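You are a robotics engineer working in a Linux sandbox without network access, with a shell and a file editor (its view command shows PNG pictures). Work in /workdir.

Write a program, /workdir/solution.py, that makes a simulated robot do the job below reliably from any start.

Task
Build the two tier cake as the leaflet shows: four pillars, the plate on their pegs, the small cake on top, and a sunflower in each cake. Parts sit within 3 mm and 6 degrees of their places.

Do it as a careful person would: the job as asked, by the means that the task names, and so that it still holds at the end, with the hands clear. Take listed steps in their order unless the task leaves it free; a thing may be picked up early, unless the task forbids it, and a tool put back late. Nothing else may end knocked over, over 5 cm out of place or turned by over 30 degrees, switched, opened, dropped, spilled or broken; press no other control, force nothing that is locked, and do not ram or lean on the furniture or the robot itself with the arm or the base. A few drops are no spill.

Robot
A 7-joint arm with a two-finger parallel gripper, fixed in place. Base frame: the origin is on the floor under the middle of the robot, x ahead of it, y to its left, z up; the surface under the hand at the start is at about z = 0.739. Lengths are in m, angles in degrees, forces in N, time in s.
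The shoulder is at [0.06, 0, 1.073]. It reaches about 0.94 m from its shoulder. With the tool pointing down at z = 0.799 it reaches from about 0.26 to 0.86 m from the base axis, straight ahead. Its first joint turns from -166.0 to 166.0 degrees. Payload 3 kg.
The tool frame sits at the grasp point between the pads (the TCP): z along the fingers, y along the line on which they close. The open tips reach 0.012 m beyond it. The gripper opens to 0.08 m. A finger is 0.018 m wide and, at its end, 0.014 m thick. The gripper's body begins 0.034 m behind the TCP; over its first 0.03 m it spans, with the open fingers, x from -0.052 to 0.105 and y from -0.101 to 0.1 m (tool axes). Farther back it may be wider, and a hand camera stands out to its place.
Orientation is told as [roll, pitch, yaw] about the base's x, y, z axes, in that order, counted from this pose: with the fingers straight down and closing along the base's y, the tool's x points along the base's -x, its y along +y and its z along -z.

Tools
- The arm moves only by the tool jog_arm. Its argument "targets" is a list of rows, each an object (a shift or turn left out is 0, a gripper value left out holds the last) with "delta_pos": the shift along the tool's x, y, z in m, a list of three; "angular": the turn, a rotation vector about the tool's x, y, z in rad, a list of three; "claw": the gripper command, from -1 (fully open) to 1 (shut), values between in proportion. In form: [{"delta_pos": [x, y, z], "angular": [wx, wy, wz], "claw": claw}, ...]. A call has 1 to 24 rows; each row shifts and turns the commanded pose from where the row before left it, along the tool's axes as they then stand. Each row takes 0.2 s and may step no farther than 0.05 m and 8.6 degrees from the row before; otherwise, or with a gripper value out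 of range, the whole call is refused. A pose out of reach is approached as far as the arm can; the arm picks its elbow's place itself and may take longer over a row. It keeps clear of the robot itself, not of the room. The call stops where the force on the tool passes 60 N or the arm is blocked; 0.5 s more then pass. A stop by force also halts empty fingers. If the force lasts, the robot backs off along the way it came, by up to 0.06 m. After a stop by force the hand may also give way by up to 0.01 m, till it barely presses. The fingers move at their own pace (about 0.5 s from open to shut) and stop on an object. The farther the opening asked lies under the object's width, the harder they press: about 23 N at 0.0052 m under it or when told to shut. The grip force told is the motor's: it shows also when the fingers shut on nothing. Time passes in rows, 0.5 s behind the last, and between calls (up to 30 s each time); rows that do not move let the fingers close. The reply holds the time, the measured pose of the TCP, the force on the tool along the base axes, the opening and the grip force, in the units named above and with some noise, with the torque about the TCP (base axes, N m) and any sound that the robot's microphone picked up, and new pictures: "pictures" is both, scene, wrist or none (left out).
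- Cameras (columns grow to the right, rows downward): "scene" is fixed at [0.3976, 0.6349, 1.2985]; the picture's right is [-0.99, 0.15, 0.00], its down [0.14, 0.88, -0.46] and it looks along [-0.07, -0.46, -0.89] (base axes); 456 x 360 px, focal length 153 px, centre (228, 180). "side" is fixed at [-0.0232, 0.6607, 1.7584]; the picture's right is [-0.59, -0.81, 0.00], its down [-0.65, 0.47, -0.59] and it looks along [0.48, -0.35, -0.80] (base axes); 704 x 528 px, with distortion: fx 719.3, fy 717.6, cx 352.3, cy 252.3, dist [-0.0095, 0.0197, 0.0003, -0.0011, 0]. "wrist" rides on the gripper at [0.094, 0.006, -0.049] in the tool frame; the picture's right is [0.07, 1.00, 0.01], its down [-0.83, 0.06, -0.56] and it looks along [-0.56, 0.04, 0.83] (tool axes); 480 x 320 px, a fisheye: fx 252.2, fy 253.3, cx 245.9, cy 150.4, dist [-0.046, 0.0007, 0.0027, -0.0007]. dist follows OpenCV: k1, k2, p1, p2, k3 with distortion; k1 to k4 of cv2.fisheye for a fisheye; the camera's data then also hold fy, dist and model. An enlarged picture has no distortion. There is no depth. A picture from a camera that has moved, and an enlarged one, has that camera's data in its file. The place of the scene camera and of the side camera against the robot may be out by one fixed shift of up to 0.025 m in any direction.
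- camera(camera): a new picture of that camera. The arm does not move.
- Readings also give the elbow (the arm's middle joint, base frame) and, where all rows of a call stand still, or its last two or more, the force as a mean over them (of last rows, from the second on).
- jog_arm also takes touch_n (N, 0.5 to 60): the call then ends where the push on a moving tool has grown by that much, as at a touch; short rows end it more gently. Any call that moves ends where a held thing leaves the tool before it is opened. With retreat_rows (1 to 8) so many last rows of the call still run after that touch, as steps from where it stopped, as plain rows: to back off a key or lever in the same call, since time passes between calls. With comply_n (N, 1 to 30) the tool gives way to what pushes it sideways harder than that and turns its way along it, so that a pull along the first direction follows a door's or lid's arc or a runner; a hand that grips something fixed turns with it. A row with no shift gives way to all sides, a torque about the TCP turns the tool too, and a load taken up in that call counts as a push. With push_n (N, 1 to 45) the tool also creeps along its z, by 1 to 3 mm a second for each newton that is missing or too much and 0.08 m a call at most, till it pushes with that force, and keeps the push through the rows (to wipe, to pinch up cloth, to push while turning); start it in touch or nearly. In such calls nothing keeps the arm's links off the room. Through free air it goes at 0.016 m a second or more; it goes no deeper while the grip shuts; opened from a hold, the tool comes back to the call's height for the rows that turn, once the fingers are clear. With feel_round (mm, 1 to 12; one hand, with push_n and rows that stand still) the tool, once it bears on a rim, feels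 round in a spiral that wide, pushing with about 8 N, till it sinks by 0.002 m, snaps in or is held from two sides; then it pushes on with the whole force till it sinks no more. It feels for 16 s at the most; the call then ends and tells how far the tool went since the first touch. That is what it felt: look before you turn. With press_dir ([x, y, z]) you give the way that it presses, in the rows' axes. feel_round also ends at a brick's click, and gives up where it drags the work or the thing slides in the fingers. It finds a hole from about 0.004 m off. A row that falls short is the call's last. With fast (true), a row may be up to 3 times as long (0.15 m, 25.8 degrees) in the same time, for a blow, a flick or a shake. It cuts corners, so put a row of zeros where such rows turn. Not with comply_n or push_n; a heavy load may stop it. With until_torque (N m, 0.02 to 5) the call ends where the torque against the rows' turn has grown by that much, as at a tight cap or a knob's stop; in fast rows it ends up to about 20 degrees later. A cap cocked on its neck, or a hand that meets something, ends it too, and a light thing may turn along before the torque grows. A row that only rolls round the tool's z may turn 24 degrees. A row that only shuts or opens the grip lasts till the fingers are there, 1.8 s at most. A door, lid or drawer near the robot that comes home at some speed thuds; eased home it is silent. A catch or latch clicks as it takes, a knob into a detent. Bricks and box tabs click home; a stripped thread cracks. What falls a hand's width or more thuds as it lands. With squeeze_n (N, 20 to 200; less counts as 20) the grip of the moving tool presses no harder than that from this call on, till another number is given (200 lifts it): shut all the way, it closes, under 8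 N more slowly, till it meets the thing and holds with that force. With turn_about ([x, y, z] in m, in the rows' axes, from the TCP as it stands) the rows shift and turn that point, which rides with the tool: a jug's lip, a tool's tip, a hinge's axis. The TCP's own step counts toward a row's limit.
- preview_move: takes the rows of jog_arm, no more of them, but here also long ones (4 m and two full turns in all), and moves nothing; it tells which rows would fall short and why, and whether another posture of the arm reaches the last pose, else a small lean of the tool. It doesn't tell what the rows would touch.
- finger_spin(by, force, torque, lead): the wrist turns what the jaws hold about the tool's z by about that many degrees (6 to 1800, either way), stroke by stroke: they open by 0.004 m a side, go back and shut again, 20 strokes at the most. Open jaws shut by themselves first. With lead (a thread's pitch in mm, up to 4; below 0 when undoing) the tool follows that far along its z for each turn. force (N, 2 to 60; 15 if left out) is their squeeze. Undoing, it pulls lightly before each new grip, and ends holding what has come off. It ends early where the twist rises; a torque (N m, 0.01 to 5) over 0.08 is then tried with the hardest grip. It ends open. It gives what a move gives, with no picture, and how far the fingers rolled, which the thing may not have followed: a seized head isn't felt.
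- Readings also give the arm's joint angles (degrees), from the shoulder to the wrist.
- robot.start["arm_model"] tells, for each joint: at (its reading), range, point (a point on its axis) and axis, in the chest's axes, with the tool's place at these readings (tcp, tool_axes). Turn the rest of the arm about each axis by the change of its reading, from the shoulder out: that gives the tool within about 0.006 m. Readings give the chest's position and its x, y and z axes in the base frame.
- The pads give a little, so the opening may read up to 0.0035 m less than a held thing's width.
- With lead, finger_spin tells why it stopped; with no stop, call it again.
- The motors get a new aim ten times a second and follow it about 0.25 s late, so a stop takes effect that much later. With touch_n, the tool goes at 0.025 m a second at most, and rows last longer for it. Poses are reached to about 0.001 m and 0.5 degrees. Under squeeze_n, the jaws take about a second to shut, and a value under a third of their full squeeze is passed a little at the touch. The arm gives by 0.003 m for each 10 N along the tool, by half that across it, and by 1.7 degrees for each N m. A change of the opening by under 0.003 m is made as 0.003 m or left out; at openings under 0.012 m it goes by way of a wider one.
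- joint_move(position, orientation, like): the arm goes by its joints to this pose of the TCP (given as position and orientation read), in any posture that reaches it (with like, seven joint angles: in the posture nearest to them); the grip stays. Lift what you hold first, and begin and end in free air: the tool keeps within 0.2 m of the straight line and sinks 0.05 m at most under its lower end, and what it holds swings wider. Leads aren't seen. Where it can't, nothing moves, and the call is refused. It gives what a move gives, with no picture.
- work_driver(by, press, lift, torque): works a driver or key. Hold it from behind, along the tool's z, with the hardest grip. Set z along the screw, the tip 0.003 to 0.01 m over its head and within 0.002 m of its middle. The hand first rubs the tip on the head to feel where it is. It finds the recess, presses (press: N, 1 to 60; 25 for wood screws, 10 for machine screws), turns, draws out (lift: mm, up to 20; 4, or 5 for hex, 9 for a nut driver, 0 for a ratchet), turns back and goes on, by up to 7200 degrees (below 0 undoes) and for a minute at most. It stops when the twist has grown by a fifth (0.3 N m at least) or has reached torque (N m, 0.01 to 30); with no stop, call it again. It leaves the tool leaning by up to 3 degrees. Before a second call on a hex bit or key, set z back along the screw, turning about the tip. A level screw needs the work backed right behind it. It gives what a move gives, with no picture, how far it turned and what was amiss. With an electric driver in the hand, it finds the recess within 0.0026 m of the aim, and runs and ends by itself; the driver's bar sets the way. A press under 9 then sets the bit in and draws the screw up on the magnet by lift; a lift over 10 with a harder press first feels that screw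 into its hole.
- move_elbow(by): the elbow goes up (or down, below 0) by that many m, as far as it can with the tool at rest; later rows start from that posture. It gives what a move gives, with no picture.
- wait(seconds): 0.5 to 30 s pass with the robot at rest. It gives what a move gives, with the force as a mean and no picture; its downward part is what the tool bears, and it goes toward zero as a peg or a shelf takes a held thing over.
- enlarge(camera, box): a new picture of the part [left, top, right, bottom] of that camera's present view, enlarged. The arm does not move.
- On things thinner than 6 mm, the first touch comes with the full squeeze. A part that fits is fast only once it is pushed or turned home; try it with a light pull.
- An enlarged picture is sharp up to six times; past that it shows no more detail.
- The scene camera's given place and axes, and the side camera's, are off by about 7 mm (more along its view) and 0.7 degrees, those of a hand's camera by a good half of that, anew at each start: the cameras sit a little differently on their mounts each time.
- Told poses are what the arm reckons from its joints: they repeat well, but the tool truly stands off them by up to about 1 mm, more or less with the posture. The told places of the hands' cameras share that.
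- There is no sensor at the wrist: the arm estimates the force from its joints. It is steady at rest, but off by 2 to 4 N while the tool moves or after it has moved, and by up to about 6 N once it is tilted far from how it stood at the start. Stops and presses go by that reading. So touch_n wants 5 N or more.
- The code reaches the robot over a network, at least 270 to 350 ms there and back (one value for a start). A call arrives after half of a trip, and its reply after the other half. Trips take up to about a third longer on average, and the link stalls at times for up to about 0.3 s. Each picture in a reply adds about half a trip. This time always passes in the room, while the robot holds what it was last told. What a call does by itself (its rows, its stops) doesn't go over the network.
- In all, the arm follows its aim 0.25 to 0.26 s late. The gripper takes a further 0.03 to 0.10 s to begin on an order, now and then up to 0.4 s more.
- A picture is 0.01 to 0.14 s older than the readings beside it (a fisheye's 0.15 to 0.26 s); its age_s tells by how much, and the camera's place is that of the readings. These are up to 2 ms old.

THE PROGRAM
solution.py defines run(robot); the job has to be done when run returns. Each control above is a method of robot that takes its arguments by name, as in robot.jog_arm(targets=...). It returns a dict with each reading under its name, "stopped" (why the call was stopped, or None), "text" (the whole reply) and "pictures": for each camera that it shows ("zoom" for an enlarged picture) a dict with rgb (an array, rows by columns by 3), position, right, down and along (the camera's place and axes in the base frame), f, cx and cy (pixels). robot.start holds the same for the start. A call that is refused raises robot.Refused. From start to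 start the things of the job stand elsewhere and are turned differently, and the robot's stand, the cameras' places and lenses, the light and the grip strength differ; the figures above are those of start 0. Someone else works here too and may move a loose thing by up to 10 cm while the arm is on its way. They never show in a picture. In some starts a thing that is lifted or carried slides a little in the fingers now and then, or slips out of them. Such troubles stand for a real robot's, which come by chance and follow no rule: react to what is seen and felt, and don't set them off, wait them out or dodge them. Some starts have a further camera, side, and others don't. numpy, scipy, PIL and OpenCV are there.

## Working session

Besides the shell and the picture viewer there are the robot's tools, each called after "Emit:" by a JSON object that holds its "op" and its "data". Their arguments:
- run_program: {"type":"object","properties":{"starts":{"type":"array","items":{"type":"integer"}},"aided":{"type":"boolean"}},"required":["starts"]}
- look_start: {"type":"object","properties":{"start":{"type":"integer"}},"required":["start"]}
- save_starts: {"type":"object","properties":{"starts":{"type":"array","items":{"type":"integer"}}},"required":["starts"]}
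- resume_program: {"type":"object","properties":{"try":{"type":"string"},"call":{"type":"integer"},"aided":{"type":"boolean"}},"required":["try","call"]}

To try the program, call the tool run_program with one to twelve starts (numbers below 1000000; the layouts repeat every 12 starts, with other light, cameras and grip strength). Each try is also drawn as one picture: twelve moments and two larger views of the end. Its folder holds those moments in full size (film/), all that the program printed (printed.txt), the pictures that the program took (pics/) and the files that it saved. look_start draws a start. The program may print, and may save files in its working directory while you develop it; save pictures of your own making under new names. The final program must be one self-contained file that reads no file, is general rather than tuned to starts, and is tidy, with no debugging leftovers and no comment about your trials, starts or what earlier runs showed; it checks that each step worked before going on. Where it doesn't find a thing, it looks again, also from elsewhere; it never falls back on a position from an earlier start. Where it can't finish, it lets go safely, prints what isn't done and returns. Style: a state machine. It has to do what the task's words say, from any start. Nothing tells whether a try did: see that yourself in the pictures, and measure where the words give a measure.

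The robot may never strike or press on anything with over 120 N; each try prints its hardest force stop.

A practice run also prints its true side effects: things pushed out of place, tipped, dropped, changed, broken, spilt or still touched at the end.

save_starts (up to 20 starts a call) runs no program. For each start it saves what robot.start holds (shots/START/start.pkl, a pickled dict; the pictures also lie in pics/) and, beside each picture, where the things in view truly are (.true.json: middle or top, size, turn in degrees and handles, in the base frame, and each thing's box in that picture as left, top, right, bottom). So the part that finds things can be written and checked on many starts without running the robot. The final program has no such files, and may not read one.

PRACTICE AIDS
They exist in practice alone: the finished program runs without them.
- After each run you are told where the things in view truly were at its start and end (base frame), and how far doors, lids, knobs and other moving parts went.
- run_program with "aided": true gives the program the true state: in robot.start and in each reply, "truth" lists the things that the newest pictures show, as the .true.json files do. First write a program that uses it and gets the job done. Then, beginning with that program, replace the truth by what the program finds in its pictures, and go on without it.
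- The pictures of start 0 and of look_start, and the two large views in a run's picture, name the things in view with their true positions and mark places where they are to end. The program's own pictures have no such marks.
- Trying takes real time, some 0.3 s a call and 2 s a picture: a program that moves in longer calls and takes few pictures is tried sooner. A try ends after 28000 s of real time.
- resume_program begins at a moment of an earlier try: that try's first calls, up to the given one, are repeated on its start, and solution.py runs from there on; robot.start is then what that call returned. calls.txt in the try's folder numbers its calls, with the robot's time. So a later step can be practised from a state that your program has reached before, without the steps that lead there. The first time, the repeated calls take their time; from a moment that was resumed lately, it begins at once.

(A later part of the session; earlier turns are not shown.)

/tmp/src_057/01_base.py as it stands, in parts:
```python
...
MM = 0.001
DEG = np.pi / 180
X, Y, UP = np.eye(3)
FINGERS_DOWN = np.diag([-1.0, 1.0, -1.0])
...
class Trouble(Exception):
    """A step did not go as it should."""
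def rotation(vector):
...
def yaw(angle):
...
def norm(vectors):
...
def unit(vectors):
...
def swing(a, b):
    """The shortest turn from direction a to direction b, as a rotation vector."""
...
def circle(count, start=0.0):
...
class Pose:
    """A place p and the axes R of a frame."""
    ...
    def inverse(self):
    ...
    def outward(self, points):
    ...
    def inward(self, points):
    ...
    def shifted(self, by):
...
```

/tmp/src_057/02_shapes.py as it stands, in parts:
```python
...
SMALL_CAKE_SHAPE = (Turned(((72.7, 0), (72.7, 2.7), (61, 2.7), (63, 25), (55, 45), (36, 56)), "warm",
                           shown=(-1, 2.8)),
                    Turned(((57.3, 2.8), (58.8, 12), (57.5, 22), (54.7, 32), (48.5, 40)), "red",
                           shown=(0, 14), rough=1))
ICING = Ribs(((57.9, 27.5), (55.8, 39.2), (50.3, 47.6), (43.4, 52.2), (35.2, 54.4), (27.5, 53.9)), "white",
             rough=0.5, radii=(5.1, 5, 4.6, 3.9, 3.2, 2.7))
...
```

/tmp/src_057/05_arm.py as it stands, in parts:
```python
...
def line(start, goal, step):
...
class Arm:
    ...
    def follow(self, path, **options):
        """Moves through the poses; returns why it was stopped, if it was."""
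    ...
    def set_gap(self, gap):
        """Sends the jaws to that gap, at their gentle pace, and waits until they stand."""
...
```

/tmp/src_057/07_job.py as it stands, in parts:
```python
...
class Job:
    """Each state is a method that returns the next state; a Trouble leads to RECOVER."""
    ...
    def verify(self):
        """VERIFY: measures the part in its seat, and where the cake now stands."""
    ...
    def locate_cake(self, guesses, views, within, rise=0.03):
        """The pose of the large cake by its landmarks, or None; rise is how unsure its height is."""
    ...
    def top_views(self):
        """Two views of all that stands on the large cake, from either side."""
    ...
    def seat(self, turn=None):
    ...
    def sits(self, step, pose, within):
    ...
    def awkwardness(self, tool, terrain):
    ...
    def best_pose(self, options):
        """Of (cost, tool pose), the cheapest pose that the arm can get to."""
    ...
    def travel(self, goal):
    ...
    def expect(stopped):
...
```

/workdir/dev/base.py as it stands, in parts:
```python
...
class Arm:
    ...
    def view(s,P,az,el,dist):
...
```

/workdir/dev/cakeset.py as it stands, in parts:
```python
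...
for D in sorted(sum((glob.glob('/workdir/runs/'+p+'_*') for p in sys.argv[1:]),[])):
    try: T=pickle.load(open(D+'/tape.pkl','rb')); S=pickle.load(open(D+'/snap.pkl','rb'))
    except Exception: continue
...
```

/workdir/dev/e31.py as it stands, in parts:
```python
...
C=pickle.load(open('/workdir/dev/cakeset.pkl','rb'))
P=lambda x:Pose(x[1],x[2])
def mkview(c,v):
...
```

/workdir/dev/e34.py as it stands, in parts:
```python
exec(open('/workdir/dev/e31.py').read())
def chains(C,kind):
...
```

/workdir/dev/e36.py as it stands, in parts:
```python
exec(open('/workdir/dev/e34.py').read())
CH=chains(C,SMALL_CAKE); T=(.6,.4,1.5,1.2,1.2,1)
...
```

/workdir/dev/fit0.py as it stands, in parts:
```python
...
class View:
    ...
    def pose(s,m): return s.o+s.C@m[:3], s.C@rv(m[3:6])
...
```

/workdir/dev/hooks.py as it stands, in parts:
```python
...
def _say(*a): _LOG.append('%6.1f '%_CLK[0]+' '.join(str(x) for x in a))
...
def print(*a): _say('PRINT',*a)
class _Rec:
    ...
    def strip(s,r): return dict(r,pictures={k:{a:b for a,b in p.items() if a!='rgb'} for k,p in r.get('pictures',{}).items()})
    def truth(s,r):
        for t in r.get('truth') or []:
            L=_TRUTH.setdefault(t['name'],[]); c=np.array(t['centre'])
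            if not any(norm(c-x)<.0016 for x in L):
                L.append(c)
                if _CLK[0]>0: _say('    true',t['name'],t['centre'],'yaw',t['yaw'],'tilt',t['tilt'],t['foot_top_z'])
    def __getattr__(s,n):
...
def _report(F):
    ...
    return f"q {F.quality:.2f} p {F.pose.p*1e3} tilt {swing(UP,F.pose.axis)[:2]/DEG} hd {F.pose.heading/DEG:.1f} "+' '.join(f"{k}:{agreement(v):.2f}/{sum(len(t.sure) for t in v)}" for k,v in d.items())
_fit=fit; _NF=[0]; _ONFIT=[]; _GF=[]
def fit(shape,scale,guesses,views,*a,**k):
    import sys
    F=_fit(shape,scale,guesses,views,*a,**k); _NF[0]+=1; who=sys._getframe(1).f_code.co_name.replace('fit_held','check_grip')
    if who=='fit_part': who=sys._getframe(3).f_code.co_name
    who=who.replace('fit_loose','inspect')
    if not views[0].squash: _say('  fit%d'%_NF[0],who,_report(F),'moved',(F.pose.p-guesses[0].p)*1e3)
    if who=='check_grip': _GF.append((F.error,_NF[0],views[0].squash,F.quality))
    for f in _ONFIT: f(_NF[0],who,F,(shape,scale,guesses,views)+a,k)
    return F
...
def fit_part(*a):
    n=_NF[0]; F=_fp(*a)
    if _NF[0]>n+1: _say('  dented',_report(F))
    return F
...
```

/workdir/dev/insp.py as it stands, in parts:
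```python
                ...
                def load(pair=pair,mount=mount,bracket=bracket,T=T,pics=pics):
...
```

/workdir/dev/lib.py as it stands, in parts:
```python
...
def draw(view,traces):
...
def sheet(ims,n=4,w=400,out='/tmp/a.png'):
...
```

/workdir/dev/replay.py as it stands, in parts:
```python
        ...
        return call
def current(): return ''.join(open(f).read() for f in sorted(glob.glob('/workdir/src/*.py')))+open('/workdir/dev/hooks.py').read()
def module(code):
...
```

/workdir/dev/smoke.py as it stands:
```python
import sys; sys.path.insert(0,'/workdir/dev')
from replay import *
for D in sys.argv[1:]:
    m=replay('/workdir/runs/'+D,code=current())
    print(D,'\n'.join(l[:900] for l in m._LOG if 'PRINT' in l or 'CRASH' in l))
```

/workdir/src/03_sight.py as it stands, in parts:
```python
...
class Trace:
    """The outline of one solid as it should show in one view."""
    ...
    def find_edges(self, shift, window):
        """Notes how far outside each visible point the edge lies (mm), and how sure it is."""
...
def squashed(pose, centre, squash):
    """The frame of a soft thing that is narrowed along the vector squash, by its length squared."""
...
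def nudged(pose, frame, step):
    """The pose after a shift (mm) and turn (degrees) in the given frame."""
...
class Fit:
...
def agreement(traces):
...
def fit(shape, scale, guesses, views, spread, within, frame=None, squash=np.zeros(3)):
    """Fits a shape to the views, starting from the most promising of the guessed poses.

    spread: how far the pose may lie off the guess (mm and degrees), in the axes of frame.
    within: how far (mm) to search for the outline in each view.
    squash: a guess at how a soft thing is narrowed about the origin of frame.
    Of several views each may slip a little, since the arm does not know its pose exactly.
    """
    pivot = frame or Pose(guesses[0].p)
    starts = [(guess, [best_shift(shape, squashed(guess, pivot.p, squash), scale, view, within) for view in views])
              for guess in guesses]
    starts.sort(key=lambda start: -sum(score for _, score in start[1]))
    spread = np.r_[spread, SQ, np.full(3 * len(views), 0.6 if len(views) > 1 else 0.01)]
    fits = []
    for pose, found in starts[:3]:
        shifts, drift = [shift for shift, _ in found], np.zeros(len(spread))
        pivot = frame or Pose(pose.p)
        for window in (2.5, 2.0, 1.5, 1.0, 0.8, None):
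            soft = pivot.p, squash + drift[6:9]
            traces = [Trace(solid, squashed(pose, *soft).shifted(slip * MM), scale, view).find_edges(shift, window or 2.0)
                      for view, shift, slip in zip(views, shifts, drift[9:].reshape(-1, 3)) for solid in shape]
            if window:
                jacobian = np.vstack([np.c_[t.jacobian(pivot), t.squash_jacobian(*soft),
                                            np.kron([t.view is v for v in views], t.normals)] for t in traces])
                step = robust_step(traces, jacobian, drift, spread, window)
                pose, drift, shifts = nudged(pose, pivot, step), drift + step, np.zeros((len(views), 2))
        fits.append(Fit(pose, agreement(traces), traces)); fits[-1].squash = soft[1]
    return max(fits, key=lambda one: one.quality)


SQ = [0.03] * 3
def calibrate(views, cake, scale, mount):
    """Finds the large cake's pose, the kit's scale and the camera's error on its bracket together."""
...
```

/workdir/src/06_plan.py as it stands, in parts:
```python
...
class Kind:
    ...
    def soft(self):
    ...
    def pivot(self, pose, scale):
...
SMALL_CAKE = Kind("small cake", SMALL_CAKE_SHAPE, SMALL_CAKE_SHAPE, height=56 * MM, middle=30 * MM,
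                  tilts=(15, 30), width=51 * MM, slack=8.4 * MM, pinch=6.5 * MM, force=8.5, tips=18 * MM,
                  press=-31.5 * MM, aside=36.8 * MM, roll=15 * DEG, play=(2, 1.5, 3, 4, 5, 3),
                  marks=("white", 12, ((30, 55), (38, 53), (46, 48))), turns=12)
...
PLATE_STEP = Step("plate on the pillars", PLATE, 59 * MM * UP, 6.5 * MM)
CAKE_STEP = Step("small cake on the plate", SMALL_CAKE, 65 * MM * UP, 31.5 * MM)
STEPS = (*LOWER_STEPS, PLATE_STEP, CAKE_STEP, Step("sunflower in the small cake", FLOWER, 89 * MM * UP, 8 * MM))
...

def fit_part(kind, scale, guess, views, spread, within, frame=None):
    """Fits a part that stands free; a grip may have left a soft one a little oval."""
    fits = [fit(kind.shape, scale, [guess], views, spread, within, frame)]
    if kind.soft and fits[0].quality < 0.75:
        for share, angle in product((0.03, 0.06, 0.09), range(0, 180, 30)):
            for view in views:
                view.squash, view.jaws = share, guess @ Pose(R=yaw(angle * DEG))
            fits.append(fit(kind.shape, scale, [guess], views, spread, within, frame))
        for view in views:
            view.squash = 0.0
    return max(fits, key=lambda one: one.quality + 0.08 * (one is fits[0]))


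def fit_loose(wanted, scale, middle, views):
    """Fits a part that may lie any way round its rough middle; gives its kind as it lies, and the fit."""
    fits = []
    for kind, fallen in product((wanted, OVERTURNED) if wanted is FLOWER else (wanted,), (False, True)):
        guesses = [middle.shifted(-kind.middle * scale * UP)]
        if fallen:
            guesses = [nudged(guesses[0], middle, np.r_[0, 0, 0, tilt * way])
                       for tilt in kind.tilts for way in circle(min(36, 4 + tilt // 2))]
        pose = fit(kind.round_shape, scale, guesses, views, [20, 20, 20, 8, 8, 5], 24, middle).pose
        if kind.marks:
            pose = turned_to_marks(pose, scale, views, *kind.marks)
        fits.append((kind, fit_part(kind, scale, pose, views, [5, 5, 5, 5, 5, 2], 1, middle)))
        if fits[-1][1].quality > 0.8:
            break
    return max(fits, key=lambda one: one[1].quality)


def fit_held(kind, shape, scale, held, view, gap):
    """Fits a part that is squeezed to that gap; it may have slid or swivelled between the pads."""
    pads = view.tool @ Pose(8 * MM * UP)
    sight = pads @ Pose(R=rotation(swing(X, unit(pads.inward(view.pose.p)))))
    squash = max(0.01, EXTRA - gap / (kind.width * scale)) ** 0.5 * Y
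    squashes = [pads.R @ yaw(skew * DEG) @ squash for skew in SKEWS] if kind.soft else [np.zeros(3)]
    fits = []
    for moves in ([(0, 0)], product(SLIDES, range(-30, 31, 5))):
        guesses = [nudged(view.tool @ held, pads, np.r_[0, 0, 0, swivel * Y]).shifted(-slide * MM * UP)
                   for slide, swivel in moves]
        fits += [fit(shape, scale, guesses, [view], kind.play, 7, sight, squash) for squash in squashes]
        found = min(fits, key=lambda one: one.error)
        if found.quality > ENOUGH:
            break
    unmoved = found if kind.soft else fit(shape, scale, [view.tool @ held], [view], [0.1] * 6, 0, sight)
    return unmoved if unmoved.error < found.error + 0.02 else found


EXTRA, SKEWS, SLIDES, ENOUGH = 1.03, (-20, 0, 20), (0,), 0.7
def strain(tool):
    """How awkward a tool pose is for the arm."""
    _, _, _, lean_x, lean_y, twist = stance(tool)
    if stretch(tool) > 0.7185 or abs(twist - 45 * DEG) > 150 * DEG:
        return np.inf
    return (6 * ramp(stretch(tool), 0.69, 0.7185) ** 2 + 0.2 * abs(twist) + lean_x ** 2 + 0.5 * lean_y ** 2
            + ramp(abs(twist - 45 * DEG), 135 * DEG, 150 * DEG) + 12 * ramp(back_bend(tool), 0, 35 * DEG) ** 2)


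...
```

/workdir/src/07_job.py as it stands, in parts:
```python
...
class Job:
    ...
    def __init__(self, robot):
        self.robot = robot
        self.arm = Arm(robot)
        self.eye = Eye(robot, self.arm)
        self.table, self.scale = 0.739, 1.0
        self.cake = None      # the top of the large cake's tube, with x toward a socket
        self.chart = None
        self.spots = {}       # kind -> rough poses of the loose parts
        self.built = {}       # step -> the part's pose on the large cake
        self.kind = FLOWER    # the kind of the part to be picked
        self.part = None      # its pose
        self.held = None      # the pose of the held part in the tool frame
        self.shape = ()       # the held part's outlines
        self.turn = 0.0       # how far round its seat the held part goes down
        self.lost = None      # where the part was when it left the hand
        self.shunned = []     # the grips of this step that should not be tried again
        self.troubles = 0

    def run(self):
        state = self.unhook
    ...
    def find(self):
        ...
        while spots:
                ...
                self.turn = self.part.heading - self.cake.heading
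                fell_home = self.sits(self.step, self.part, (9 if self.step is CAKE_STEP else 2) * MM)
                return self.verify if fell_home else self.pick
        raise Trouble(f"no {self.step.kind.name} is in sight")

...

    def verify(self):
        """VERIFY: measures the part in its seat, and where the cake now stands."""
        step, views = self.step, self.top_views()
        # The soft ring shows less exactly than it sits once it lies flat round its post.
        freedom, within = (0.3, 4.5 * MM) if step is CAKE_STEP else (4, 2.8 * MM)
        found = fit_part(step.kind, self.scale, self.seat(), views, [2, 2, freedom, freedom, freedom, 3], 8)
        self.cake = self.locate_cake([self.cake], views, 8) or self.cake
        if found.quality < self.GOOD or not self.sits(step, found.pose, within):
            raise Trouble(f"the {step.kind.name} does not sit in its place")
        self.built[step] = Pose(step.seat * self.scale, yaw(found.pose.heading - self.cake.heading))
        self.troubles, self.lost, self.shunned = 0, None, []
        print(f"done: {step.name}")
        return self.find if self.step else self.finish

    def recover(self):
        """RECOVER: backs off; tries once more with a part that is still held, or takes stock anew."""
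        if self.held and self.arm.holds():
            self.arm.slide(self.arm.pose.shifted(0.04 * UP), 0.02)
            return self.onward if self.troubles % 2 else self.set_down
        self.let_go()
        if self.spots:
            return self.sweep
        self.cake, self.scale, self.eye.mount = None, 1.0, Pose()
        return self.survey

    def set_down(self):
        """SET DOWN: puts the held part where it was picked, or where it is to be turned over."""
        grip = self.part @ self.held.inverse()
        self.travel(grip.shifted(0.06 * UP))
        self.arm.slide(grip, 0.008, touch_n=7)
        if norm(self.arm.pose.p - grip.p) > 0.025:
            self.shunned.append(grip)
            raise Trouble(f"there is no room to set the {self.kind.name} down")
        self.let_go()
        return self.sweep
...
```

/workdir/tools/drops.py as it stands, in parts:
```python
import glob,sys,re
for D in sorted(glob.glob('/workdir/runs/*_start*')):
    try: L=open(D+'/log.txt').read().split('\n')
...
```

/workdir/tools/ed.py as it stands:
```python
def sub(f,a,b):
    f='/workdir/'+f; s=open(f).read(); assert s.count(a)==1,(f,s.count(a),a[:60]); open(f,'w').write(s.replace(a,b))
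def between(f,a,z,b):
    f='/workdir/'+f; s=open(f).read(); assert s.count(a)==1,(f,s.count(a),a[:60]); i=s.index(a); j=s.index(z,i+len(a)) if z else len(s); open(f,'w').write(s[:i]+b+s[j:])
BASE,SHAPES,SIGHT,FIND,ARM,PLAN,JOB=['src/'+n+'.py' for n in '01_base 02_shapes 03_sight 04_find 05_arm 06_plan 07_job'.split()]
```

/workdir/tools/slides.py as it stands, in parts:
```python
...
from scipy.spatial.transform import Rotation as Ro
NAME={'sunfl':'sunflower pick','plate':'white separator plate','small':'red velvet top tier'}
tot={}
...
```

```bash
cd /workdir && python - <<'E'
exec(open('/workdir/tools/ed.py').read())
between(PLAN,'def fit_held','def strain','''def fit_held(kind, shape, scale, held, view, gap):
    """Fits a part that is squeezed to that gap; it may have slid or swivelled between the pads."""
    pads = view.tool @ Pose(8 * MM * UP)
    sight = pads @ Pose(R=rotation(swing(X, unit(pads.inward(view.pose.p)))))
    squashes, slides, enough = [np.zeros(3)], [0], 0.7
    if kind.soft:
        squash = max(0.01, 1.02 - gap / (kind.width * scale)) ** 0.5 * Y
        squashes, slides, enough = [pads.R @ yaw(skew * DEG) @ squash for skew in (-15, 15)], (0, 4, 8), 0.8
    fits = []
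    for moves in ([(0, 0)], product(slides, range(-30, 31, 5))):
        guesses = [nudged(view.tool @ held, pads, np.r_[0, 0, 0, swivel * Y]).shifted(-slide * MM * UP)
                   for slide, swivel in moves]
        fits += [fit(shape, scale, guesses, [view], kind.play, 7, sight, squash) for squash in squashes]
        found = min(fits, key=lambda one: one.error)
        if found.quality > enough:
            break
    unmoved = found if kind.soft else fit(shape, scale, [view.tool @ held], [view], [0.1] * 6, 0, sight)
    return unmoved if unmoved.error < found.error + 0.02 else found


''')
between(PLAN,'def fit_part','def fit_loose','''def fit_part(kind, scale, guess, views, spread, within, frame=None):
    """Fits a part that stands free; a grip may have left a soft one a little oval."""
    fits = [fit(kind.shape, scale, [guess], views, spread, within, frame)]
    if kind.soft and fits[0].quality < 0.75:
        fits += [fit(kind.shape, scale, [guess], views, spread, within, frame, 0.22 * guess.R @ way)
                 for way in circle(3)]
    return max(fits, key=lambda one: one.quality + 0.08 * (one is fits[0]))


''')
sub(PLAN,'play=(2, 1.5, 3, 4, 5, 3)','play=(0.6, 0.4, 1.5, 1.2, 1.2, 1)')
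sub(SIGHT,'np.r_[spread, SQ, np.full','np.r_[spread, np.full(3, 0.05), np.full')
sub(SIGHT,'SQ = [0.03] * 3\n','')
E
cat > dev/e37.py <<'E'
exec(open('/workdir/dev/e31.py').read())
tcp={}
for c in C:
    if c['state']=='insert' and c['views']: tcp[c['run']]=mkview(c,c['views'][0]).tool.p
    if c['state']!='verify' or c['run'][-3:] in ('104','109') and c['call']>520: continue
    d=c['d']; S=d['scale']; cake=P(d['cake']); seat=cake@Pose(CAKE_STEP.seat*S,yaw(d['turn'])); W=[mkview(c,v) for v in c['views']]; t=c['views'][0]['truth']
    u=unit((cake.p-tcp[c['run']])*(1,1,0)); B=np.array([u,np.cross(UP,u),UP]).T; o=c['run'][-3:]+' true %s t%d'%(((np.r_[t['centre'][:2],t['foot_top_z'][0]]-seat.p)@B*1e3).round(1),t['tilt'])
    for fr,ways in ((.3,[0*X]),(.3,circle(3)),(4,circle(3))):
        F=max([fit(SMALL_CAKE_SHAPE,S,[seat],W,[2,2,fr,fr,fr,3],8,None,.22*w) for w in ways],key=lambda f:f.quality)
        o+=' | q%.2f %s t%.0f sq %.3f'%(F.quality,((F.pose.p-seat.p)@B*1e3).round(1),F.pose.tilt/DEG,F.squash@F.squash)
    print(o.replace('  ',' '))
E
python dev/e37.py
```

```text
t73 true [1.8 0. 1. ] t0 | q0.85 [ 1.9 -0.3 0. ] t0 sq 0.000 | q0.85 [ 1.9 -0.5 0.1] t0 sq 0.004 | q0.85 [ 1.9 -0.7 0.5] t1 sq 0.009
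t74 true [ 1.5 -1.2 1.2] t0 | q0.84 [1.6 0.4 0. ] t0 sq 0.000 | q0.84 [1.6 0.3 0.1] t0 sq 0.004 | q0.86 [1.7 0.3 0.7] t1 sq 0.004
t78 true [0.8 0. 0.3] t0 | q0.87 [1.3 0.4 0.1] t0 sq 0.000 | q0.87 [1.3 0.3 0.2] t0 sq 0.002 | q0.87 [1.3 0.1 1.2] t1 sq 0.004
t80 true [-0.1 0.2 1.1] t0 | q0.81 [-0.6 -0.2 0. ] t0 sq 0.000 | q0.81 [-0.5 0.1 0.1] t0 sq 0.006 | q0.84 [-0.6 0.3 0.4] t1 sq 0.011
t81 true [1.9 0.4 0.5] t0 | q0.60 [ 0.5 1.1 -0.3] t1 sq 0.000 | q0.86 [0.5 1. 0. ] t0 sq 0.029 | q0.85 [ 0.5 1.1 -0.1] t1 sq 0.030
t83 true [1. 1.2 1.1] t0 | q0.82 [0.6 1.1 0. ] t0 sq 0.000 | q0.83 [0.6 1.3 0.1] t0 sq 0.005 | q0.82 [0.7 1.6 0.7] t2 sq 0.012
t84 true [0.7 0. 0.6] t0 | q0.83 [ 0.9 -0.8 0.1] t0 sq 0.000 | q0.85 [ 0.9 -0.7 0.2] t0 sq 0.003 | q0.86 [ 0.9 -0.3 0.9] t1 sq 0.008
t85 true [ 2.1 -0.2 0.8] t0 | q0.84 [1.9 0.3 0.1] t0 sq 0.000 | q0.84 [1.9 0.1 0.1] t0 sq 0.004 | q0.85 [ 2. -0.1 0.7] t1 sq 0.009
t86 true [0.3 1.7 1.3] t0 | q0.85 [0.6 1.6 0.2] t0 sq 0.000 | q0.86 [0.6 1.4 0.2] t0 sq 0.003 | q0.85 [0.6 1.2 1.3] t1 sq 0.006
t87 true [1.1 0.2 0.7] t0 | q0.84 [ 1.6 -0.3 0.1] t0 sq 0.000 | q0.84 [ 1.6 -0.4 0.1] t0 sq 0.004 | q0.86 [ 1.4 -0.5 1.1] t1 sq 0.005
t88 true [ 2.6 -1.7 1.3] t0 | q0.86 [ 2.3 -0.9 0. ] t0 sq 0.000 | q0.86 [ 2.4 -1.1 0.1] t0 sq 0.005 | q0.86 [ 2.4 -1.1 0.6] t1 sq 0.004
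t89 true [-17.2  2.1 141.1] t3 | q0.06 [-1.9 -2.8 0.1] t0 sq 0.000 | q0.06 [ 0.4 -8.2 0.2] t0 sq 0.031 | q0.07 [ 0.1 -7.8 5.6] t1 sq 0.028
t89 true [13.4 3.1 -9.9] t21 | q0.23 [-4.1 1.1 0.3] t0 sq 0.000 | q0.23 [-4.4 -2.1 0.3] t0 sq 0.069 | q0.29 [-4.7 -0.6 6.8] t8 sq 0.062
t89 true [ 3.9 -11.  -4.9] t17 | q0.26 [4.6 4.3 0.3] t1 sq 0.000 | q0.39 [2.1 5.7 0.2] t0 sq 0.130 | q0.82 [ 0.1 2.5 22.1] t17 sq 0.147
t90 true [ 1.5 -1.3 0. ] t0 | q0.88 [ 1.7 -1.1 0.1] t0 sq 0.000 | q0.88 [ 1.8 -1.2 0.1] t0 sq 0.004 | q0.89 [ 1.7 -1.4 1.4] t1 sq 0.005
t91 true [1.4 1.3 0.8] t0 | q0.83 [1. 0.6 0.1] t0 sq 0.000 | q0.84 [0.9 0.9 0.1] t0 sq 0.004 | q0.83 [1. 0.8 1. ] t0 sq 0.006
t92 true [0.2 0.8 0.5] t0 | q0.84 [ 0.4 -0.5 0. ] t0 sq 0.000 | q0.84 [ 0.5 -0.5 0.1] t0 sq 0.002 | q0.84 [ 0.4 -0.4 0.8] t1 sq 0.005
t93 true [1.4 0.1 0.7] t0 | q0.63 [ 1.4 0.2 -0.4] t1 sq 0.000 | q0.84 [ 1.4 0.3 -0. ] t0 sq 0.020 | q0.83 [ 1.3 0.2 -0.4] t1 sq 0.019
t94 true [1. 0.2 1.5] t0 | q0.80 [ 1.3 -0.5 0.2] t0 sq 0.000 | q0.81 [ 1.2 -0.3 0.2] t0 sq 0.005 | q0.85 [1.2 0.4 1.4] t3 sq 0.018
t95 true [ 1.4 -0.  0.9] t0 | q0.83 [ 1.6 -0.7 0.1] t0 sq 0.000 | q0.84 [ 1.5 -0.9 0.1] t0 sq 0.006 | q0.84 [ 1.4 -1.1 0.7] t0 sq 0.008
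t96 true [1.6 2. 0.4] t0 | q0.83 [0.5 1.5 0.1] t0 sq 0.000 | q0.83 [0.5 1.4 0.1] t0 sq 0.003 | q0.84 [0.6 1. 0.5] t2 sq 0.013
t98 true [ 2.5 -0.5 1.1] t0 | q0.86 [ 1.9 -0.3 0.1] t0 sq 0.000 | q0.86 [ 1.9 -0.6 0.1] t0 sq 0.005 | q0.86 [ 1.8 -0.6 0.8] t1 sq 0.005
t99 true [ 1.9 -0.2 0.3] t0 | q0.86 [2. 0.5 0. ] t0 sq 0.000 | q0.86 [1.9 0.4 0.1] t0 sq 0.003 | q0.86 [2. 0.2 0.3] t1 sq 0.006
100 true [ 2.6 -0.9 0.7] t0 | q0.81 [1.8 0.1 0. ] t0 sq 0.000 | q0.81 [ 1.8 -0.2 0.1] t0 sq 0.006 | q0.81 [ 1.8 -0.3 0.5] t1 sq 0.006
101 true [ 1.2 -0.  0.1] t0 | q0.82 [1.8 0.4 0.1] t0 sq 0.000 | q0.82 [1.7 0.3 0.2] t0 sq 0.003 | q0.84 [ 1.6 -0.3 1. ] t2 sq 0.014
102 true [1.2 0.2 0.4] t0 | q0.78 [ 1.8 0.4 -0.3] t0 sq 0.000 | q0.87 [1.6 0.3 0. ] t0 sq 0.012 | q0.88 [1.5 0.1 0.7] t1 sq 0.015
103 true [2.1 1.1 1.6] t0 | q0.82 [2. 1.4 0.1] t0 sq 0.000 | q0.83 [2. 1.6 0.1] t0 sq 0.004 | q0.83 [2.1 1.6 0.9] t0 sq 0.003
105 true [1.5 0.4 0.4] t0 | q0.78 [ 1.4 0.2 -0.1] t0 sq 0.000 | q0.78 [1.4 0.3 0.1] t0 sq 0.007 | q0.83 [1.3 0.5 0.1] t2 sq 0.009
106 true [2.3 1.6 1.3] t0 | q0.83 [2.2 1.1 0. ] t0 sq 0.000 | q0.83 [2.2 1.1 0.1] t0 sq 0.003 | q0.84 [2.2 1.6 0.5] t2 sq 0.013
108 true [ 2.8 -1.6 -0. ] t0 | q0.85 [ 2.4 -1.  0.1] t0 sq 0.000 | q0.85 [ 2.3 -1.  0.2] t0 sq 0.002 | q0.86 [ 2.3 -1.4 0.8] t2 sq 0.010
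110 true [0.8 0.7 1.4] t0 | q0.82 [0.8 0.4 0.1] t0 sq 0.000 | q0.82 [0.8 0.1 0.1] t0 sq 0.005 | q0.82 [0.9 0.1 0.8] t0 sq 0.005
111 true [ 1.3 -0.7 0.6] t0 | q0.88 [1.3 0. 0. ] t0 sq 0.000 | q0.88 [ 1.2 -0.  0.1] t0 sq 0.002 | q0.89 [ 1.2 -0.3 1.2] t1 sq 0.006
112 true [ 2.8 0.2 -0.7] t0 | q0.40 [-0.6 -0.  0.2] t0 sq 0.000 | q0.88 [0.1 0.8 0.1] t0 sq 0.088 | q0.87 [0.1 0.8 0.3] t1 sq 0.091
113 true [3.5 0.4 1. ] t0 | q0.46 [ 1.6 0.7 -0.3] t1 sq 0.000 | q0.83 [1.5 0.8 0.1] t0 sq 0.036 | q0.85 [ 1.4 0.8 -0.3] t1 sq 0.034
114 true [-0.  0.1 0.2] t0 | q0.83 [ 0.4 -0.8 0. ] t0 sq 0.000 | q0.83 [ 0.3 -0.5 0.1] t0 sq 0.006 | q0.84 [ 0.3 -0.5 1. ] t1 sq 0.004
115 true [ 1.4 -2.1 1.2] t0 | q0.81 [ 0.7 -1.6 0. ] t0 sq 0.000 | q0.82 [ 0.7 -1.3 0.1] t0 sq 0.006 | q0.84 [ 0.7 -0.9 0.6] t2 sq 0.014
116 true [0.3 0.4 0.4] t0 | q0.65 [-1.3 -0.8 -0.4] t1 sq 0.000 | q0.81 [-0.9 -0.4 -0. ] t0 sq 0.020 | q0.82 [-0.9 -0.5 0.2] t1 sq 0.020
117 true [ 1.2 -0.8 0.6] t0 | q0.80 [ 1.2 -1.5 0. ] t0 sq 0.000 | q0.80 [ 1.1 -1.3 0.1] t0 sq 0.006 | q0.82 [ 1.1 -1.  0.5] t1 sq 0.012
118 true [1.5 0.5 1.1] t0 | q0.82 [ 1.5 -0.2 0.1] t0 sq 0.000 | q0.82 [1.4 0. 0.1] t0 sq 0.005 | q0.84 [1.6 0.1 0.7] t2 sq 0.009
119 true [ 3.3 -0.2 0.9] t0 | q0.81 [ 2.8 0.1 -0.3] t1 sq 0.000 | q0.82 [ 2.7 0. -0.1] t0 sq 0.009 | q0.82 [ 2.6 0.1 -1.2] t2 sq 0.008
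120 true [-0.4 -0.8 0. ] t0 | q0.87 [ 0.2 -0.7 0.2] t0 sq 0.000 | q0.87 [ 0.2 -0.7 0.3] t0 sq 0.002 | q0.86 [ 0.2 -1.  1.7] t0 sq 0.004
122 true [ 0.2 -0.7 1.3] t0 | q0.82 [ 0.5 -0.  0.1] t0 sq 0.000 | q0.82 [ 0.4 -0.2 0.1] t0 sq 0.005 | q0.82 [ 0.6 -0.3 0.8] t0 sq 0.004
123 true [ 2.1 -0.7 0.1] t0 | q0.43 [ 1.3 -0.7 -0.2] t0 sq 0.000 | q0.84 [ 1. -0.3 -0.1] t0 sq 0.047 | q0.84 [ 1. -0.1 -0.7] t1 sq 0.044
```

```bash
cd /workdir && cat > dev/e38.py <<'E'
exec(open('/workdir/dev/e34.py').read())
R=[]
ver={c['run']:c for c in C[::-1] if c['state']=='verify'}
for ch in chains(C,SMALL_CAKE):
    c=ch[0][0]; S=c['d']['scale']; held=P(c['d']['held']); shape=SMALL_CAKE_SHAPE+(replace(ICING,angles=c['d']['_ang']),)
    if len(ch)<4 or c['run'] not in ver: continue
    for c,v in ch[:3]:
        w=mkview(c,v); F=fit_held(SMALL_CAKE,shape,S,held,w,v['gap']+.13e-3*v['force']); held=w.tool.inverse()@F.pose
    cake=P(c['d']['cake']); u=unit((cake.p-w.tool.p)*(1,1,0)); t=v['truth']
    e=(F.pose.outward(.028*S*UP)-t['centre'])@u*1e3
    T=pickle.load(open(glob.glob('/workdir/runs/*'+c['run'].strip('/'))[0]+'/tape.pkl','rb'))
    pl=[(i,np.array(t['centre'])) for i,x in enumerate(T) for t in x[2].get('truth') or [] if t['name'].startswith('white sep')]
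    p0=[p for i,p in pl if i<c['call']+4][-1]; p1=pl[-1][1]
    R.append([e,(t['centre']-cake.p)@u*1e3,(ch[3][1]['truth']['centre']-cake.p)@u*1e3,(ver[c['run']]['views'][0]['truth']['centre']-cake.p)@u*1e3,(p0-cake.p)@u*1e3,(p1-cake.p)@u*1e3,norm((p0-cake.p)[:2])*1e3,norm((p1-cake.p)[:2])*1e3,norm(held.inverse().p[:2])/S*1e3])
R=np.array(R); print('fit err, hover, pre-release, final, plate before, plate after, |plate| before, after, r_tcp'); print(R.mean(0),R.std(0),R.max(0),len(R),sep='\n'); print(np.corrcoef(R.T)[3])
E
python dev/e38.py
```

```text
fit err, hover, pre-release, final, plate before, plate after, |plate| before, after, r_tcp
[ 0.33  0.15  0.23  1.41  0.1  -0.02  0.73  0.87 36.32]
[0.88 2.43 2.45 0.87 0.51 0.79 0.31 0.46 1.02]
[ 2.04  7.72  7.62  3.35  0.93  1.31  1.46  1.81 39.43]
39
[ 0.03 -0.08 -0.1   1.    0.36  0.68  0.15  0.03  0.25]
```

```bash
cd /workdir && cat > tools/final.py <<'E'
import pickle,glob,sys,re,numpy as np
A=[]
for D in sorted(glob.glob('/workdir/runs/'+sys.argv[1]+'_*')):
    try: T=pickle.load(open(D+'/tape.pkl','rb'))
    except Exception: continue
    if 'the cake is built' not in open(D+'/log.txt').read()[-300:]: continue
    last={}
    for c,k,r in T:
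        for t in r.get('truth') or []:
            n=t['name'][:7]
            if n=='sunflow' and t['centre'][2]<.9: continue
            last[n]=t
    if 'sunflow' not in last: continue
    b=np.array(last['large l']['centre']); f=lambda n,b=b:np.hypot(*(np.array(last[n]['centre'])-b)[:2])*1e3
    A.append([f('white s'),f('red vel'),f('sunflow'),last['sunflow']['tilt'],f('red vel',last['white s']['centre']),f('sunflow',last['red vel']['centre'])])
    if max(np.array(A[-1])/[2.7,2.7,2.7,3.5,2.7,2.7])>1: print(D[-3:],np.round(A[-1],1))
A=np.array(A); print(len(A),'plate, cake, flower vs base; flower tilt; cake-plate; flower-cake\n',A.mean(0).round(2),A.std(0).round(2))
E
python tools/final.py '0[45][067]'
```

```text
t88 [1.4 2.8 0.  0.  1.4 2.8]
103 [1.4 3.2 1.  0.  2.  2.2]
106 [1.4 2.8 1.4 0.  1.4 1.4]
113 [1.  3.6 2.  0.  2.8 2.2]
118 [1.  2.2 1.  0.  2.8 1.4]
39 plate, cake, flower vs base; flower tilt; cake-plate; flower-cake
 [0.56 1.63 0.82 0.   1.55 1.61] [0.55 0.75 0.52 0.   0.58 0.57]
```

```bash
cd /workdir && cat > dev/e39.py <<'E'
exec(open('/workdir/dev/e31.py').read())
seen=set()
for c in C:
    if c['state']!='find' or len(c['views'])<2: continue
    if c['run'] not in seen: seen.add(c['run']); continue
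    if c['run'][-3:] in('104','109','107') and c['call']>600: continue
    S=c['d']['scale']; W=[mkview(c,v) for v in c['views'][:2]]; t=c['views'][0]['truth']
    if not t: continue
    sn=pickle.load(open(glob.glob('/workdir/runs/*'+c['run'].strip('/'))[0]+'/snap.pkl','rb'))[c['call']]
    if not sn[2]['small cake']: continue
    spot=P(sn[2]['small cake'][0]); k,F=fit_loose(SMALL_CAKE,S,SMALL_CAKE.pivot(spot,S),W)
    print(c['run'][-3:],c['call'],'q %.2f'%F.quality,'err',(F.pose.outward(.028*S*UP)-t['centre'])*1e3,'tilt %.0f/%d'%(F.pose.tilt/DEG,t['tilt']),'sq %.3f'%(F.squash@F.squash))
E
python dev/e39.py
```

```text
t83 412 q 0.88 err [-0.16 -0.13 -1.34] tilt 1/0 sq 0.000
t89 585 q 0.87 err [-0.07  1.53 -1.36] tilt 1/0 sq 0.051
t89 698 q 0.11 err [-183.09  201.9   203.02] tilt 43/0 sq 0.000
t89 766 q 0.10 err [-157.07  196.95  174.96] tilt 59/0 sq 0.000
t89 865 q 0.08 err [-68.61 233.72 209.6 ] tilt 29/1 sq 0.000
t89 987 q 0.88 err [ 5.89  2.23 -4.72] tilt 22/21 sq 0.137
t89 1049 q 0.94 err [ 6.88  3.48 -5.78] tilt 22/22 sq 0.139
t89 1119 q 0.93 err [ 5.72  3.95 -5.54] tilt 22/21 sq 0.145
t89 1229 q 0.88 err [ 5.19  4.59 -3.63] tilt 16/17 sq 0.153
104 443 q 0.88 err [ 0.84  0.15 -0.5 ] tilt 0/0 sq 0.000
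104 516 q 0.87 err [ 0.87  0.25 -0.59] tilt 0/0 sq 0.000
104 581 q 0.88 err [ 0.8   0.25 -0.76] tilt 0/0 sq 0.000
107 449 q 0.13 err [-109.29  205.68  255.65] tilt 47/180 sq 0.000
107 510 q 0.10 err [-65.4  221.65 220.94] tilt 40/180 sq 0.000
107 562 q 0.09 err [-89.3  211.34 252.81] tilt 18/180 sq 0.000
109 441 q 0.91 err [ 0.51  1.49 -1.33] tilt 0/0 sq 0.000
109 520 q 0.91 err [ 0.72  1.73 -1.07] tilt 0/0 sq 0.000
109 583 q 0.91 err [ 0.53  1.72 -1.28] tilt 0/0 sq 0.000
113 600 q 0.90 err [-0.61  2.43 -0.9 ] tilt 0/0 sq 0.040
114 494 q 0.83 err [ 1.11 -0.09 -0.66] tilt 0/0 sq 0.000
117 411 q 0.86 err [ 0.08 -0.61 -1.55] tilt 0/0 sq 0.000
119 525 q 0.11 err [-16.62   1.76 225.62] tilt 17/0 sq 0.000
121 516 q 0.64 err [-2.27 -2.27  6.59] tilt 9/0 sq 0.082
121 603 q 0.62 err [-5.75  0.29  7.92] tilt 6/3 sq 0.072
121 682 q 0.62 err [-3.04 -2.84  7.72] tilt 12/5 sq 0.076
```

```bash
cd /workdir && cat > dev/e40.py <<'E'
exec(open('/workdir/dev/e31.py').read())
ims=[]
for c in C:
    if c['state']!='find' or c['run'][-3:]!='121' or c['call']!=516: continue
    S=c['d']['scale']; W=[mkview(c,v) for v in c['views'][:2]]; t=c['views'][0]['truth']
    sn=pickle.load(open(glob.glob('/workdir/runs/*'+c['run'].strip('/'))[0]+'/snap.pkl','rb'))[c['call']]
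    spot=P(sn[2]['small cake'][0]); mid=SMALL_CAKE.pivot(spot,S)
    for g,wi,sp in((spot,24,[20,20,20,8,8,5]),(P(c['d']['cake'])@Pose(CAKE_STEP.seat*S),8,[2,2,.3,.3,.3,3])):
      for way in [0*X,*circle(3)]:
        F=fit(SMALL_CAKE_SHAPE,S,[g],W,sp,wi,mid,.22*way)
        print('q %.2f'%F.quality,'err',(F.pose.outward(.028*S*UP)-t['centre'])*1e3,'tilt %.0f/%d'%(F.pose.tilt/DEG,t['tilt']),'sq %.3f'%(F.squash@F.squash),unit(F.squash))
      ims+=[draw(w,F.traces) for w in W]
sheet(ims,4,360)
E
python dev/e40.py
```

```text
q 0.31 err [-8.04 -8.58 21.55] tilt 7/0 sq 0.000 [0. 0. 0.]
q 0.50 err [-7.21 -7.3  18.35] tilt 5/0 sq 0.075 [ 0.96 -0.27 -0.07]
q 0.59 err [-5.45 -6.   14.71] tilt 3/0 sq 0.080 [-0.86  0.51  0.07]
q 0.47 err [-7.81 -7.12 18.4 ] tilt 5/0 sq 0.069 [-0.98  0.18  0.06]
q 0.38 err [-3.22  1.37 -1.01] tilt 0/0 sq 0.000 [0. 0. 0.]
q 0.91 err [-2.67  2.73 -1.64] tilt 0/0 sq 0.111 [ 0.86 -0.52  0.  ]
q 0.69 err [-4.39  3.54 -1.42] tilt 0/0 sq 0.110 [-0.86  0.49 -0.13]
q 0.49 err [-4.64  2.08 -0.83] tilt 0/0 sq 0.074 [ 0.44 -0.71  0.56]
```

View /tmp/a.png

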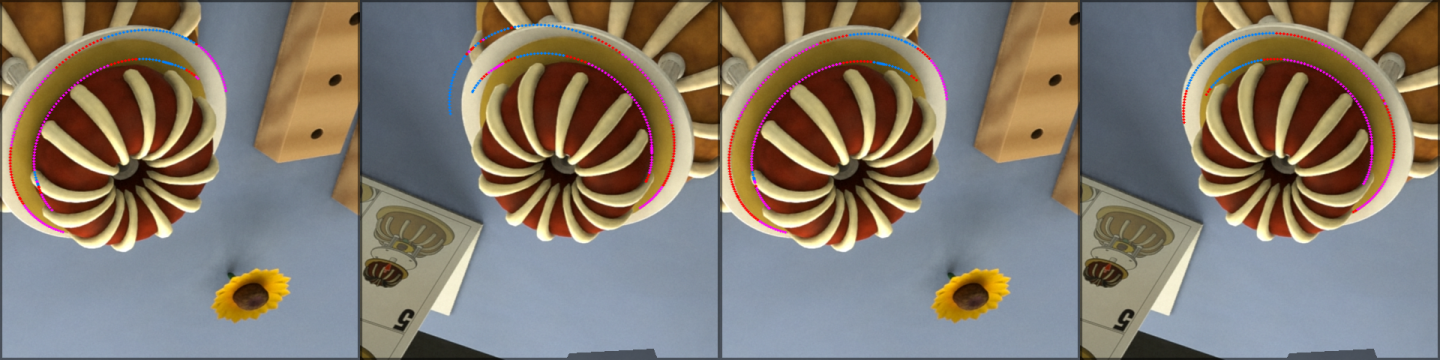

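```bash
cd /workdir && grep -h 'width=51' runs/040_start78/solution.py runs/050_start90/solution.py | cut -c18-120; (python tools/closes.py '040_*' small;  python tools/closes.py '050_*' small | grep -v t89) | cut -c4-130
```

```text
 tilts=(15, 30), width=51 * MM, slack=8.4 * MM, pinch=2.5 * MM, force=7.0, tips=18 * MM,
 tilts=(15, 30), width=51 * MM, slack=8.4 * MM, pinch=2.5 * MM, force=7.0, tips=18 * MM,
t73  >47.5: 47.9/3.9 47.6/3.4 >44.1: 45.1/7.8 44.8/7.8 44.8/7.2 44.4/3.4 44.4/4.5 44.4/4.4
t74  >49.7: 50.3/2.0 50.3/2.7 >45.6: 47.5/7.6 46.5/5.0 46.5/5.8 47.0/3.5 47.0/4.1
t78  >48.4: 48.4/5.9 47.9/3.2 47.9/3.4 >44.9: 45.1/6.9 45.1/7.2 45.1/6.8 45.1/6.6
t80  >47.6: 47.5/1.4 47.5/2.5 >43.3: 44.0/5.1 44.0/5.0 >40.1: 41.3/7.6 41.3/7.8 41.0/5.5 41.0/5.2
t81  >47.1: 46.6/3.5 46.4/3.0 >43.3: 43.7/6.1 43.5/5.1 >40.1: 41.5/10.9 41.3/8.7 41.1/8.1 41.1/8.5
t83  >50.4: 51.5/5.5 51.2/3.6 >47.2: 48.8/9.0 48.8/7.4 47.2/0.0 47.2/0.1 47.2/0.0 47.2/0.0
t83  >50.4: 50.5/5.2 50.5/3.9 >47.2: 48.2/8.2 48.2/8.8 48.2/7.8 48.2/8.2
t84  >50.3: 47.6/18.6 50.7/2.0 51.0/2.5 >46.0: 47.6/11.2 47.6/7.2 47.6/7.2 47.6/7.7
t85  >47.5: 47.9/2.9 47.9/2.7 >43.4: 44.5/9.4 44.1/6.8 44.1/6.5 44.1/7.2 44.1/7.5
t86  >49.5: 50.5/5.8 50.5/2.6 >45.3: 47.0/8.2 47.0/7.7 47.0/8.2 47.0/8.0
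t87  >49.1: 50.2/4.9 49.6/3.8 49.6/3.8 >45.9: 47.1/10.3 46.8/10.2 46.8/9.6 46.8/8.9 46.8/9.0
t88  >47.3: 48.7/8.1 48.2/6.4 48.2/6.2 48.2/5.9 48.2/5.6
t90  >48.4: 48.8/0.2 48.6/3.3 >44.9: 45.9/6.2 45.6/4.7 45.5/4.6 >41.7: 43.3/9.9 43.2/9.1 42.9/8.7 42.9/8.2
t91  >50.7: 51.8/5.3 51.2/2.8 51.2/2.7 >46.6: 48.4/9.9 48.0/5.9 48.0/6.3 48.0/6.0 48.0/6.2
t92  >47.6: 48.3/4.8 44.5/21.4 47.9/2.5 47.9/2.5 >43.3: 44.8/11.9 44.5/11.6 44.5/11.3 44.8/11.6 44.8/11.8
t93  >47.1: 49.1/6.9 47.6/1.8 47.4/1.6 >41.9: 42.7/7.4 43.2/3.9 43.3/4.1 >38.7: 40.6/12.3 40.8/7.8 41.0/7.9 41.0/8.1
t94  >49.2: 50.2/6.2 49.1/2.8 48.9/2.9 >45.3: 46.2/7.4 46.2/4.5 >42.1: 44.0/12.3 43.7/9.6 43.7/9.2 43.7/9.4
t95  >50.4: 51.7/8.6 51.3/3.8 51.5/3.9 >47.2: 49.3/11.5 48.6/8.2 48.6/8.1 48.6/7.5 48.6/7.6
t96  >50.3: 51.3/4.5 50.5/2.4 50.5/2.5 >46.0: 47.9/8.8 47.5/6.8 47.1/6.8 47.1/7.1 47.1/7.1 47.1/6.3
t98  >49.7: 50.5/4.9 50.3/4.4 >46.5: 48.5/10.4 48.5/7.6 48.5/7.6 48.5/8.0
t99  >49.1: 49.8/13.8 49.5/2.1 >44.4: 47.9/15.3 47.2/16.6 46.9/15.8 46.9/15.3 46.9/15.4 46.9/15.0
```

```bash
cd /workdir && python - <<'E'
exec(open('/workdir/tools/ed.py').read())
sub(PLAN,'force=8.5','force=7.2')
sub(PLAN,'press=-31.5 * MM','press=-34 * MM')
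sub(PLAN,'65 * MM * UP, 31.5 * MM)','65 * MM * UP, 34 * MM)')
sub(JOB,'''                fell_home = self.sits(self.step, self.part, (9 if self.step is CAKE_STEP else 2) * MM)
                return self.verify if fell_home else self.pick
''','''                round_post = self.step is CAKE_STEP and norm(self.part.p - self.seat().p) < 14 * MM
                return self.verify if round_post or self.sits(self.step, self.part, 2 * MM) else self.pick
''')
between(JOB,'    def verify(self)','    def recover','''    def verify(self):
        """VERIFY: measures the part in its seat, and where the cake now stands."""
        step, views = self.step, self.top_views()
        # The soft ring shows less exactly than it sits once it lies flat round its post.
        freedom, within = (0.3, 4 * MM) if step is CAKE_STEP else (4, 2.8 * MM)
        found = fit_part(step.kind, self.scale, self.seat(), views, [2, 2, freedom, freedom, freedom, 3], 8)
        self.part, seen = found.pose, found.quality > self.GOOD
        if step is CAKE_STEP and seen and self.nudges < 2 and not self.sits(step, self.part, 1.9 * MM):
            return self.nudge
        self.cake = self.locate_cake([self.cake], views, 8) or self.cake
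        if not (seen and self.sits(step, self.part, within)):
            raise Trouble(f"the {step.kind.name} does not sit in its place")
        self.built[step] = Pose(step.seat * self.scale, yaw(found.pose.heading - self.cake.heading))
        self.troubles, self.lost, self.shunned = 0, None, []
        print(f"done: {step.name}")
        return self.find if self.step else self.finish

    def nudge(self):
        """NUDGE: shut fingers push the small cake, which has play round its post, to the middle."""
        self.nudges += 1
        terrain, off = self.terrain(), self.part.p - self.seat().p
        side = Pose(self.seat().p, yaw(np.arctan2(off[1], off[0])))
        flank = np.array([60 * self.scale + 9, 0, 24]) * MM
        tools = [side @ Pose(flank, yaw(half) @ FINGERS_DOWN) for half in (0, np.pi)]
        tool = self.best_pose([(self.awkwardness(tool, terrain), tool) for tool in tools])
        beside = tool.shifted(10 * MM * side.R @ X)
        self.arm.set_gap(self.arm.JAW_STEP)
        self.travel(beside.shifted(0.09 * UP))
        if not self.arm.slide(beside, 0.025, touch_n=9):
            self.arm.slide(tool, 0.005, touch_n=7)
        self.expect(self.arm.follow([beside] + line(beside, beside.shifted(0.09 * UP), 0.01)))
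        return self.verify

''')
sub(JOB,'''        self.troubles = 0

''','''        self.troubles = self.nudges = 0

''')
sub(SIGHT,'''        fits.append(Fit(pose, agreement(traces), traces)); fits[-1].squash = soft[1]''','''        fits.append(Fit(pose, agreement(traces), traces))''')
sub(SIGHT,'''            traces = [Trace(solid, squashed(pose, *soft).shifted(slip * MM), scale, view).find_edges(shift, window or 2.0)
''','''            shown = squashed(pose, *soft)
            traces = [Trace(solid, shown.shifted(slip * MM), scale, view).find_edges(shift, window or 2.0)
''')
sub('dev/hooks.py',"if not views[0].squash: _say('  fit%d'%_NF[0],who,_report(F),","F.sq=_SQ[0]@_SQ[0]\n    if len(a)<4 or not np.any(a[3]): _say('  fit%d'%_NF[0],who,_report(F),")
sub('dev/hooks.py',"views[0].squash,F.quality","F.sq,F.quality")
sub('dev/hooks.py',"_say('  dented',_report(F))","_say('  dented',_report(F),'sq %.3f'%F.sq)")
sub('dev/hooks.py',"_fit=fit;","_sq=squashed; _SQ=[0]\ndef squashed(p,c,s): _SQ[0]=s; return _sq(p,c,s)\n_fit=fit;")
E
./mk; python dev/smoke.py 040_start78 | tail -3; for r in 056_start103 056_start106 056_start108 050_start88; do grep -H 'STATE \(carry\|insert\|verify\) small' runs/$r/log.txt | cut -c6-100; done
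```

```text
 670.7 PRINT done: small cake on the plate
 759.5 PRINT done: sunflower in the small cake
 762.1 PRINT the cake is built
056_start103/log.txt: 655.9 STATE carry small cake on the plate call 383
056_start103/log.txt: 672.8 STATE insert small cake on the plate call 393
056_start103/log.txt: 688.5 STATE verify small cake on the plate call 403
056_start106/log.txt: 637.8 STATE carry small cake on the plate call 371
056_start106/log.txt: 655.6 STATE insert small cake on the plate call 381
056_start106/log.txt: 671.0 STATE verify small cake on the plate call 391
056_start108/log.txt: 803.1 STATE carry small cake on the plate call 451
056_start108/log.txt: 819.0 STATE insert small cake on the plate call 461
056_start108/log.txt: 838.7 STATE verify small cake on the plate call 473
050_start88/log.txt: 768.2 STATE carry small cake on the plate call 437
050_start88/log.txt: 785.2 STATE insert small cake on the plate call 448
050_start88/log.txt: 803.1 STATE verify small cake on the plate call 459
```

```bash
cd /workdir && cat > dev/stop.py <<'E'

_find0=Job.find
def find(s):
    if s.step is STEPS[-1]: s.robot.camera(camera='wrist'); return None
    return _find0(s)
Job.find=find
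E
./mr 056_start103 403 dev/stop.py
```

```text
(no output)
```

Emit:
{"op": "resume_program", "data": {"try": "056_start103", "call": 403, "aided": true}}

```text
start 103: the program ran to its end; ended at 725 s after 22 calls; force stops 0; side effects: none; picture: runs/058_start103/film.png
truly, at the start (base frame, m): large lemon ring cake middle [0.566, -0.35, 0.788], turned -128.0 degrees; white cake pillar middle [0.647, -0.092, 0.795], turned -64.0 degrees; white cake pillar middle [0.686, -0.131, 0.795], turned 144.0 degrees; white cake pillar middle [0.725, -0.169, 0.795], turned 120.0 degrees; white cake pillar middle [0.764, -0.208, 0.795], turned 52.0 degrees; sunflower pick middle [0.812, 0.024, 0.765], turned 152.0 degrees; white separator plate middle [0.369, -0.57, 0.758], turned -139.0 degrees; red velvet top tier middle [0.23, -0.453, 0.796], turned -80.0 degrees; sunflower pick middle [0.942, -0.121, 0.765], turned 17.0 degrees
truly, at the end (base frame, m): large lemon ring cake middle [0.566, -0.35, 0.788], turned -128.0 degrees; white cake pillar middle [0.631, -0.342, 0.855], turned -87.0 degrees; white cake pillar middle [0.558, -0.284, 0.855], turned 121.0 degrees; white cake pillar middle [0.573, -0.415, 0.855], turned 97.0 degrees; white cake pillar middle [0.5, -0.357, 0.855], turned 37.0 degrees; sunflower pick middle [0.566, -0.35, 0.83], turned 107.0 degrees; white separator plate middle [0.565, -0.349, 0.919], turned -129.0 degrees; red velvet top tier middle [0.566, -0.349, 0.936], turned -43.0 degrees; sunflower pick middle [0.942, -0.121, 0.765], turned 17.0 degrees; leaflet middle [0.584, -0.733, 0.88], turned -134.0 degrees; pillar block middle [0.705, -0.15, 0.758], turned -135.0 degrees
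```

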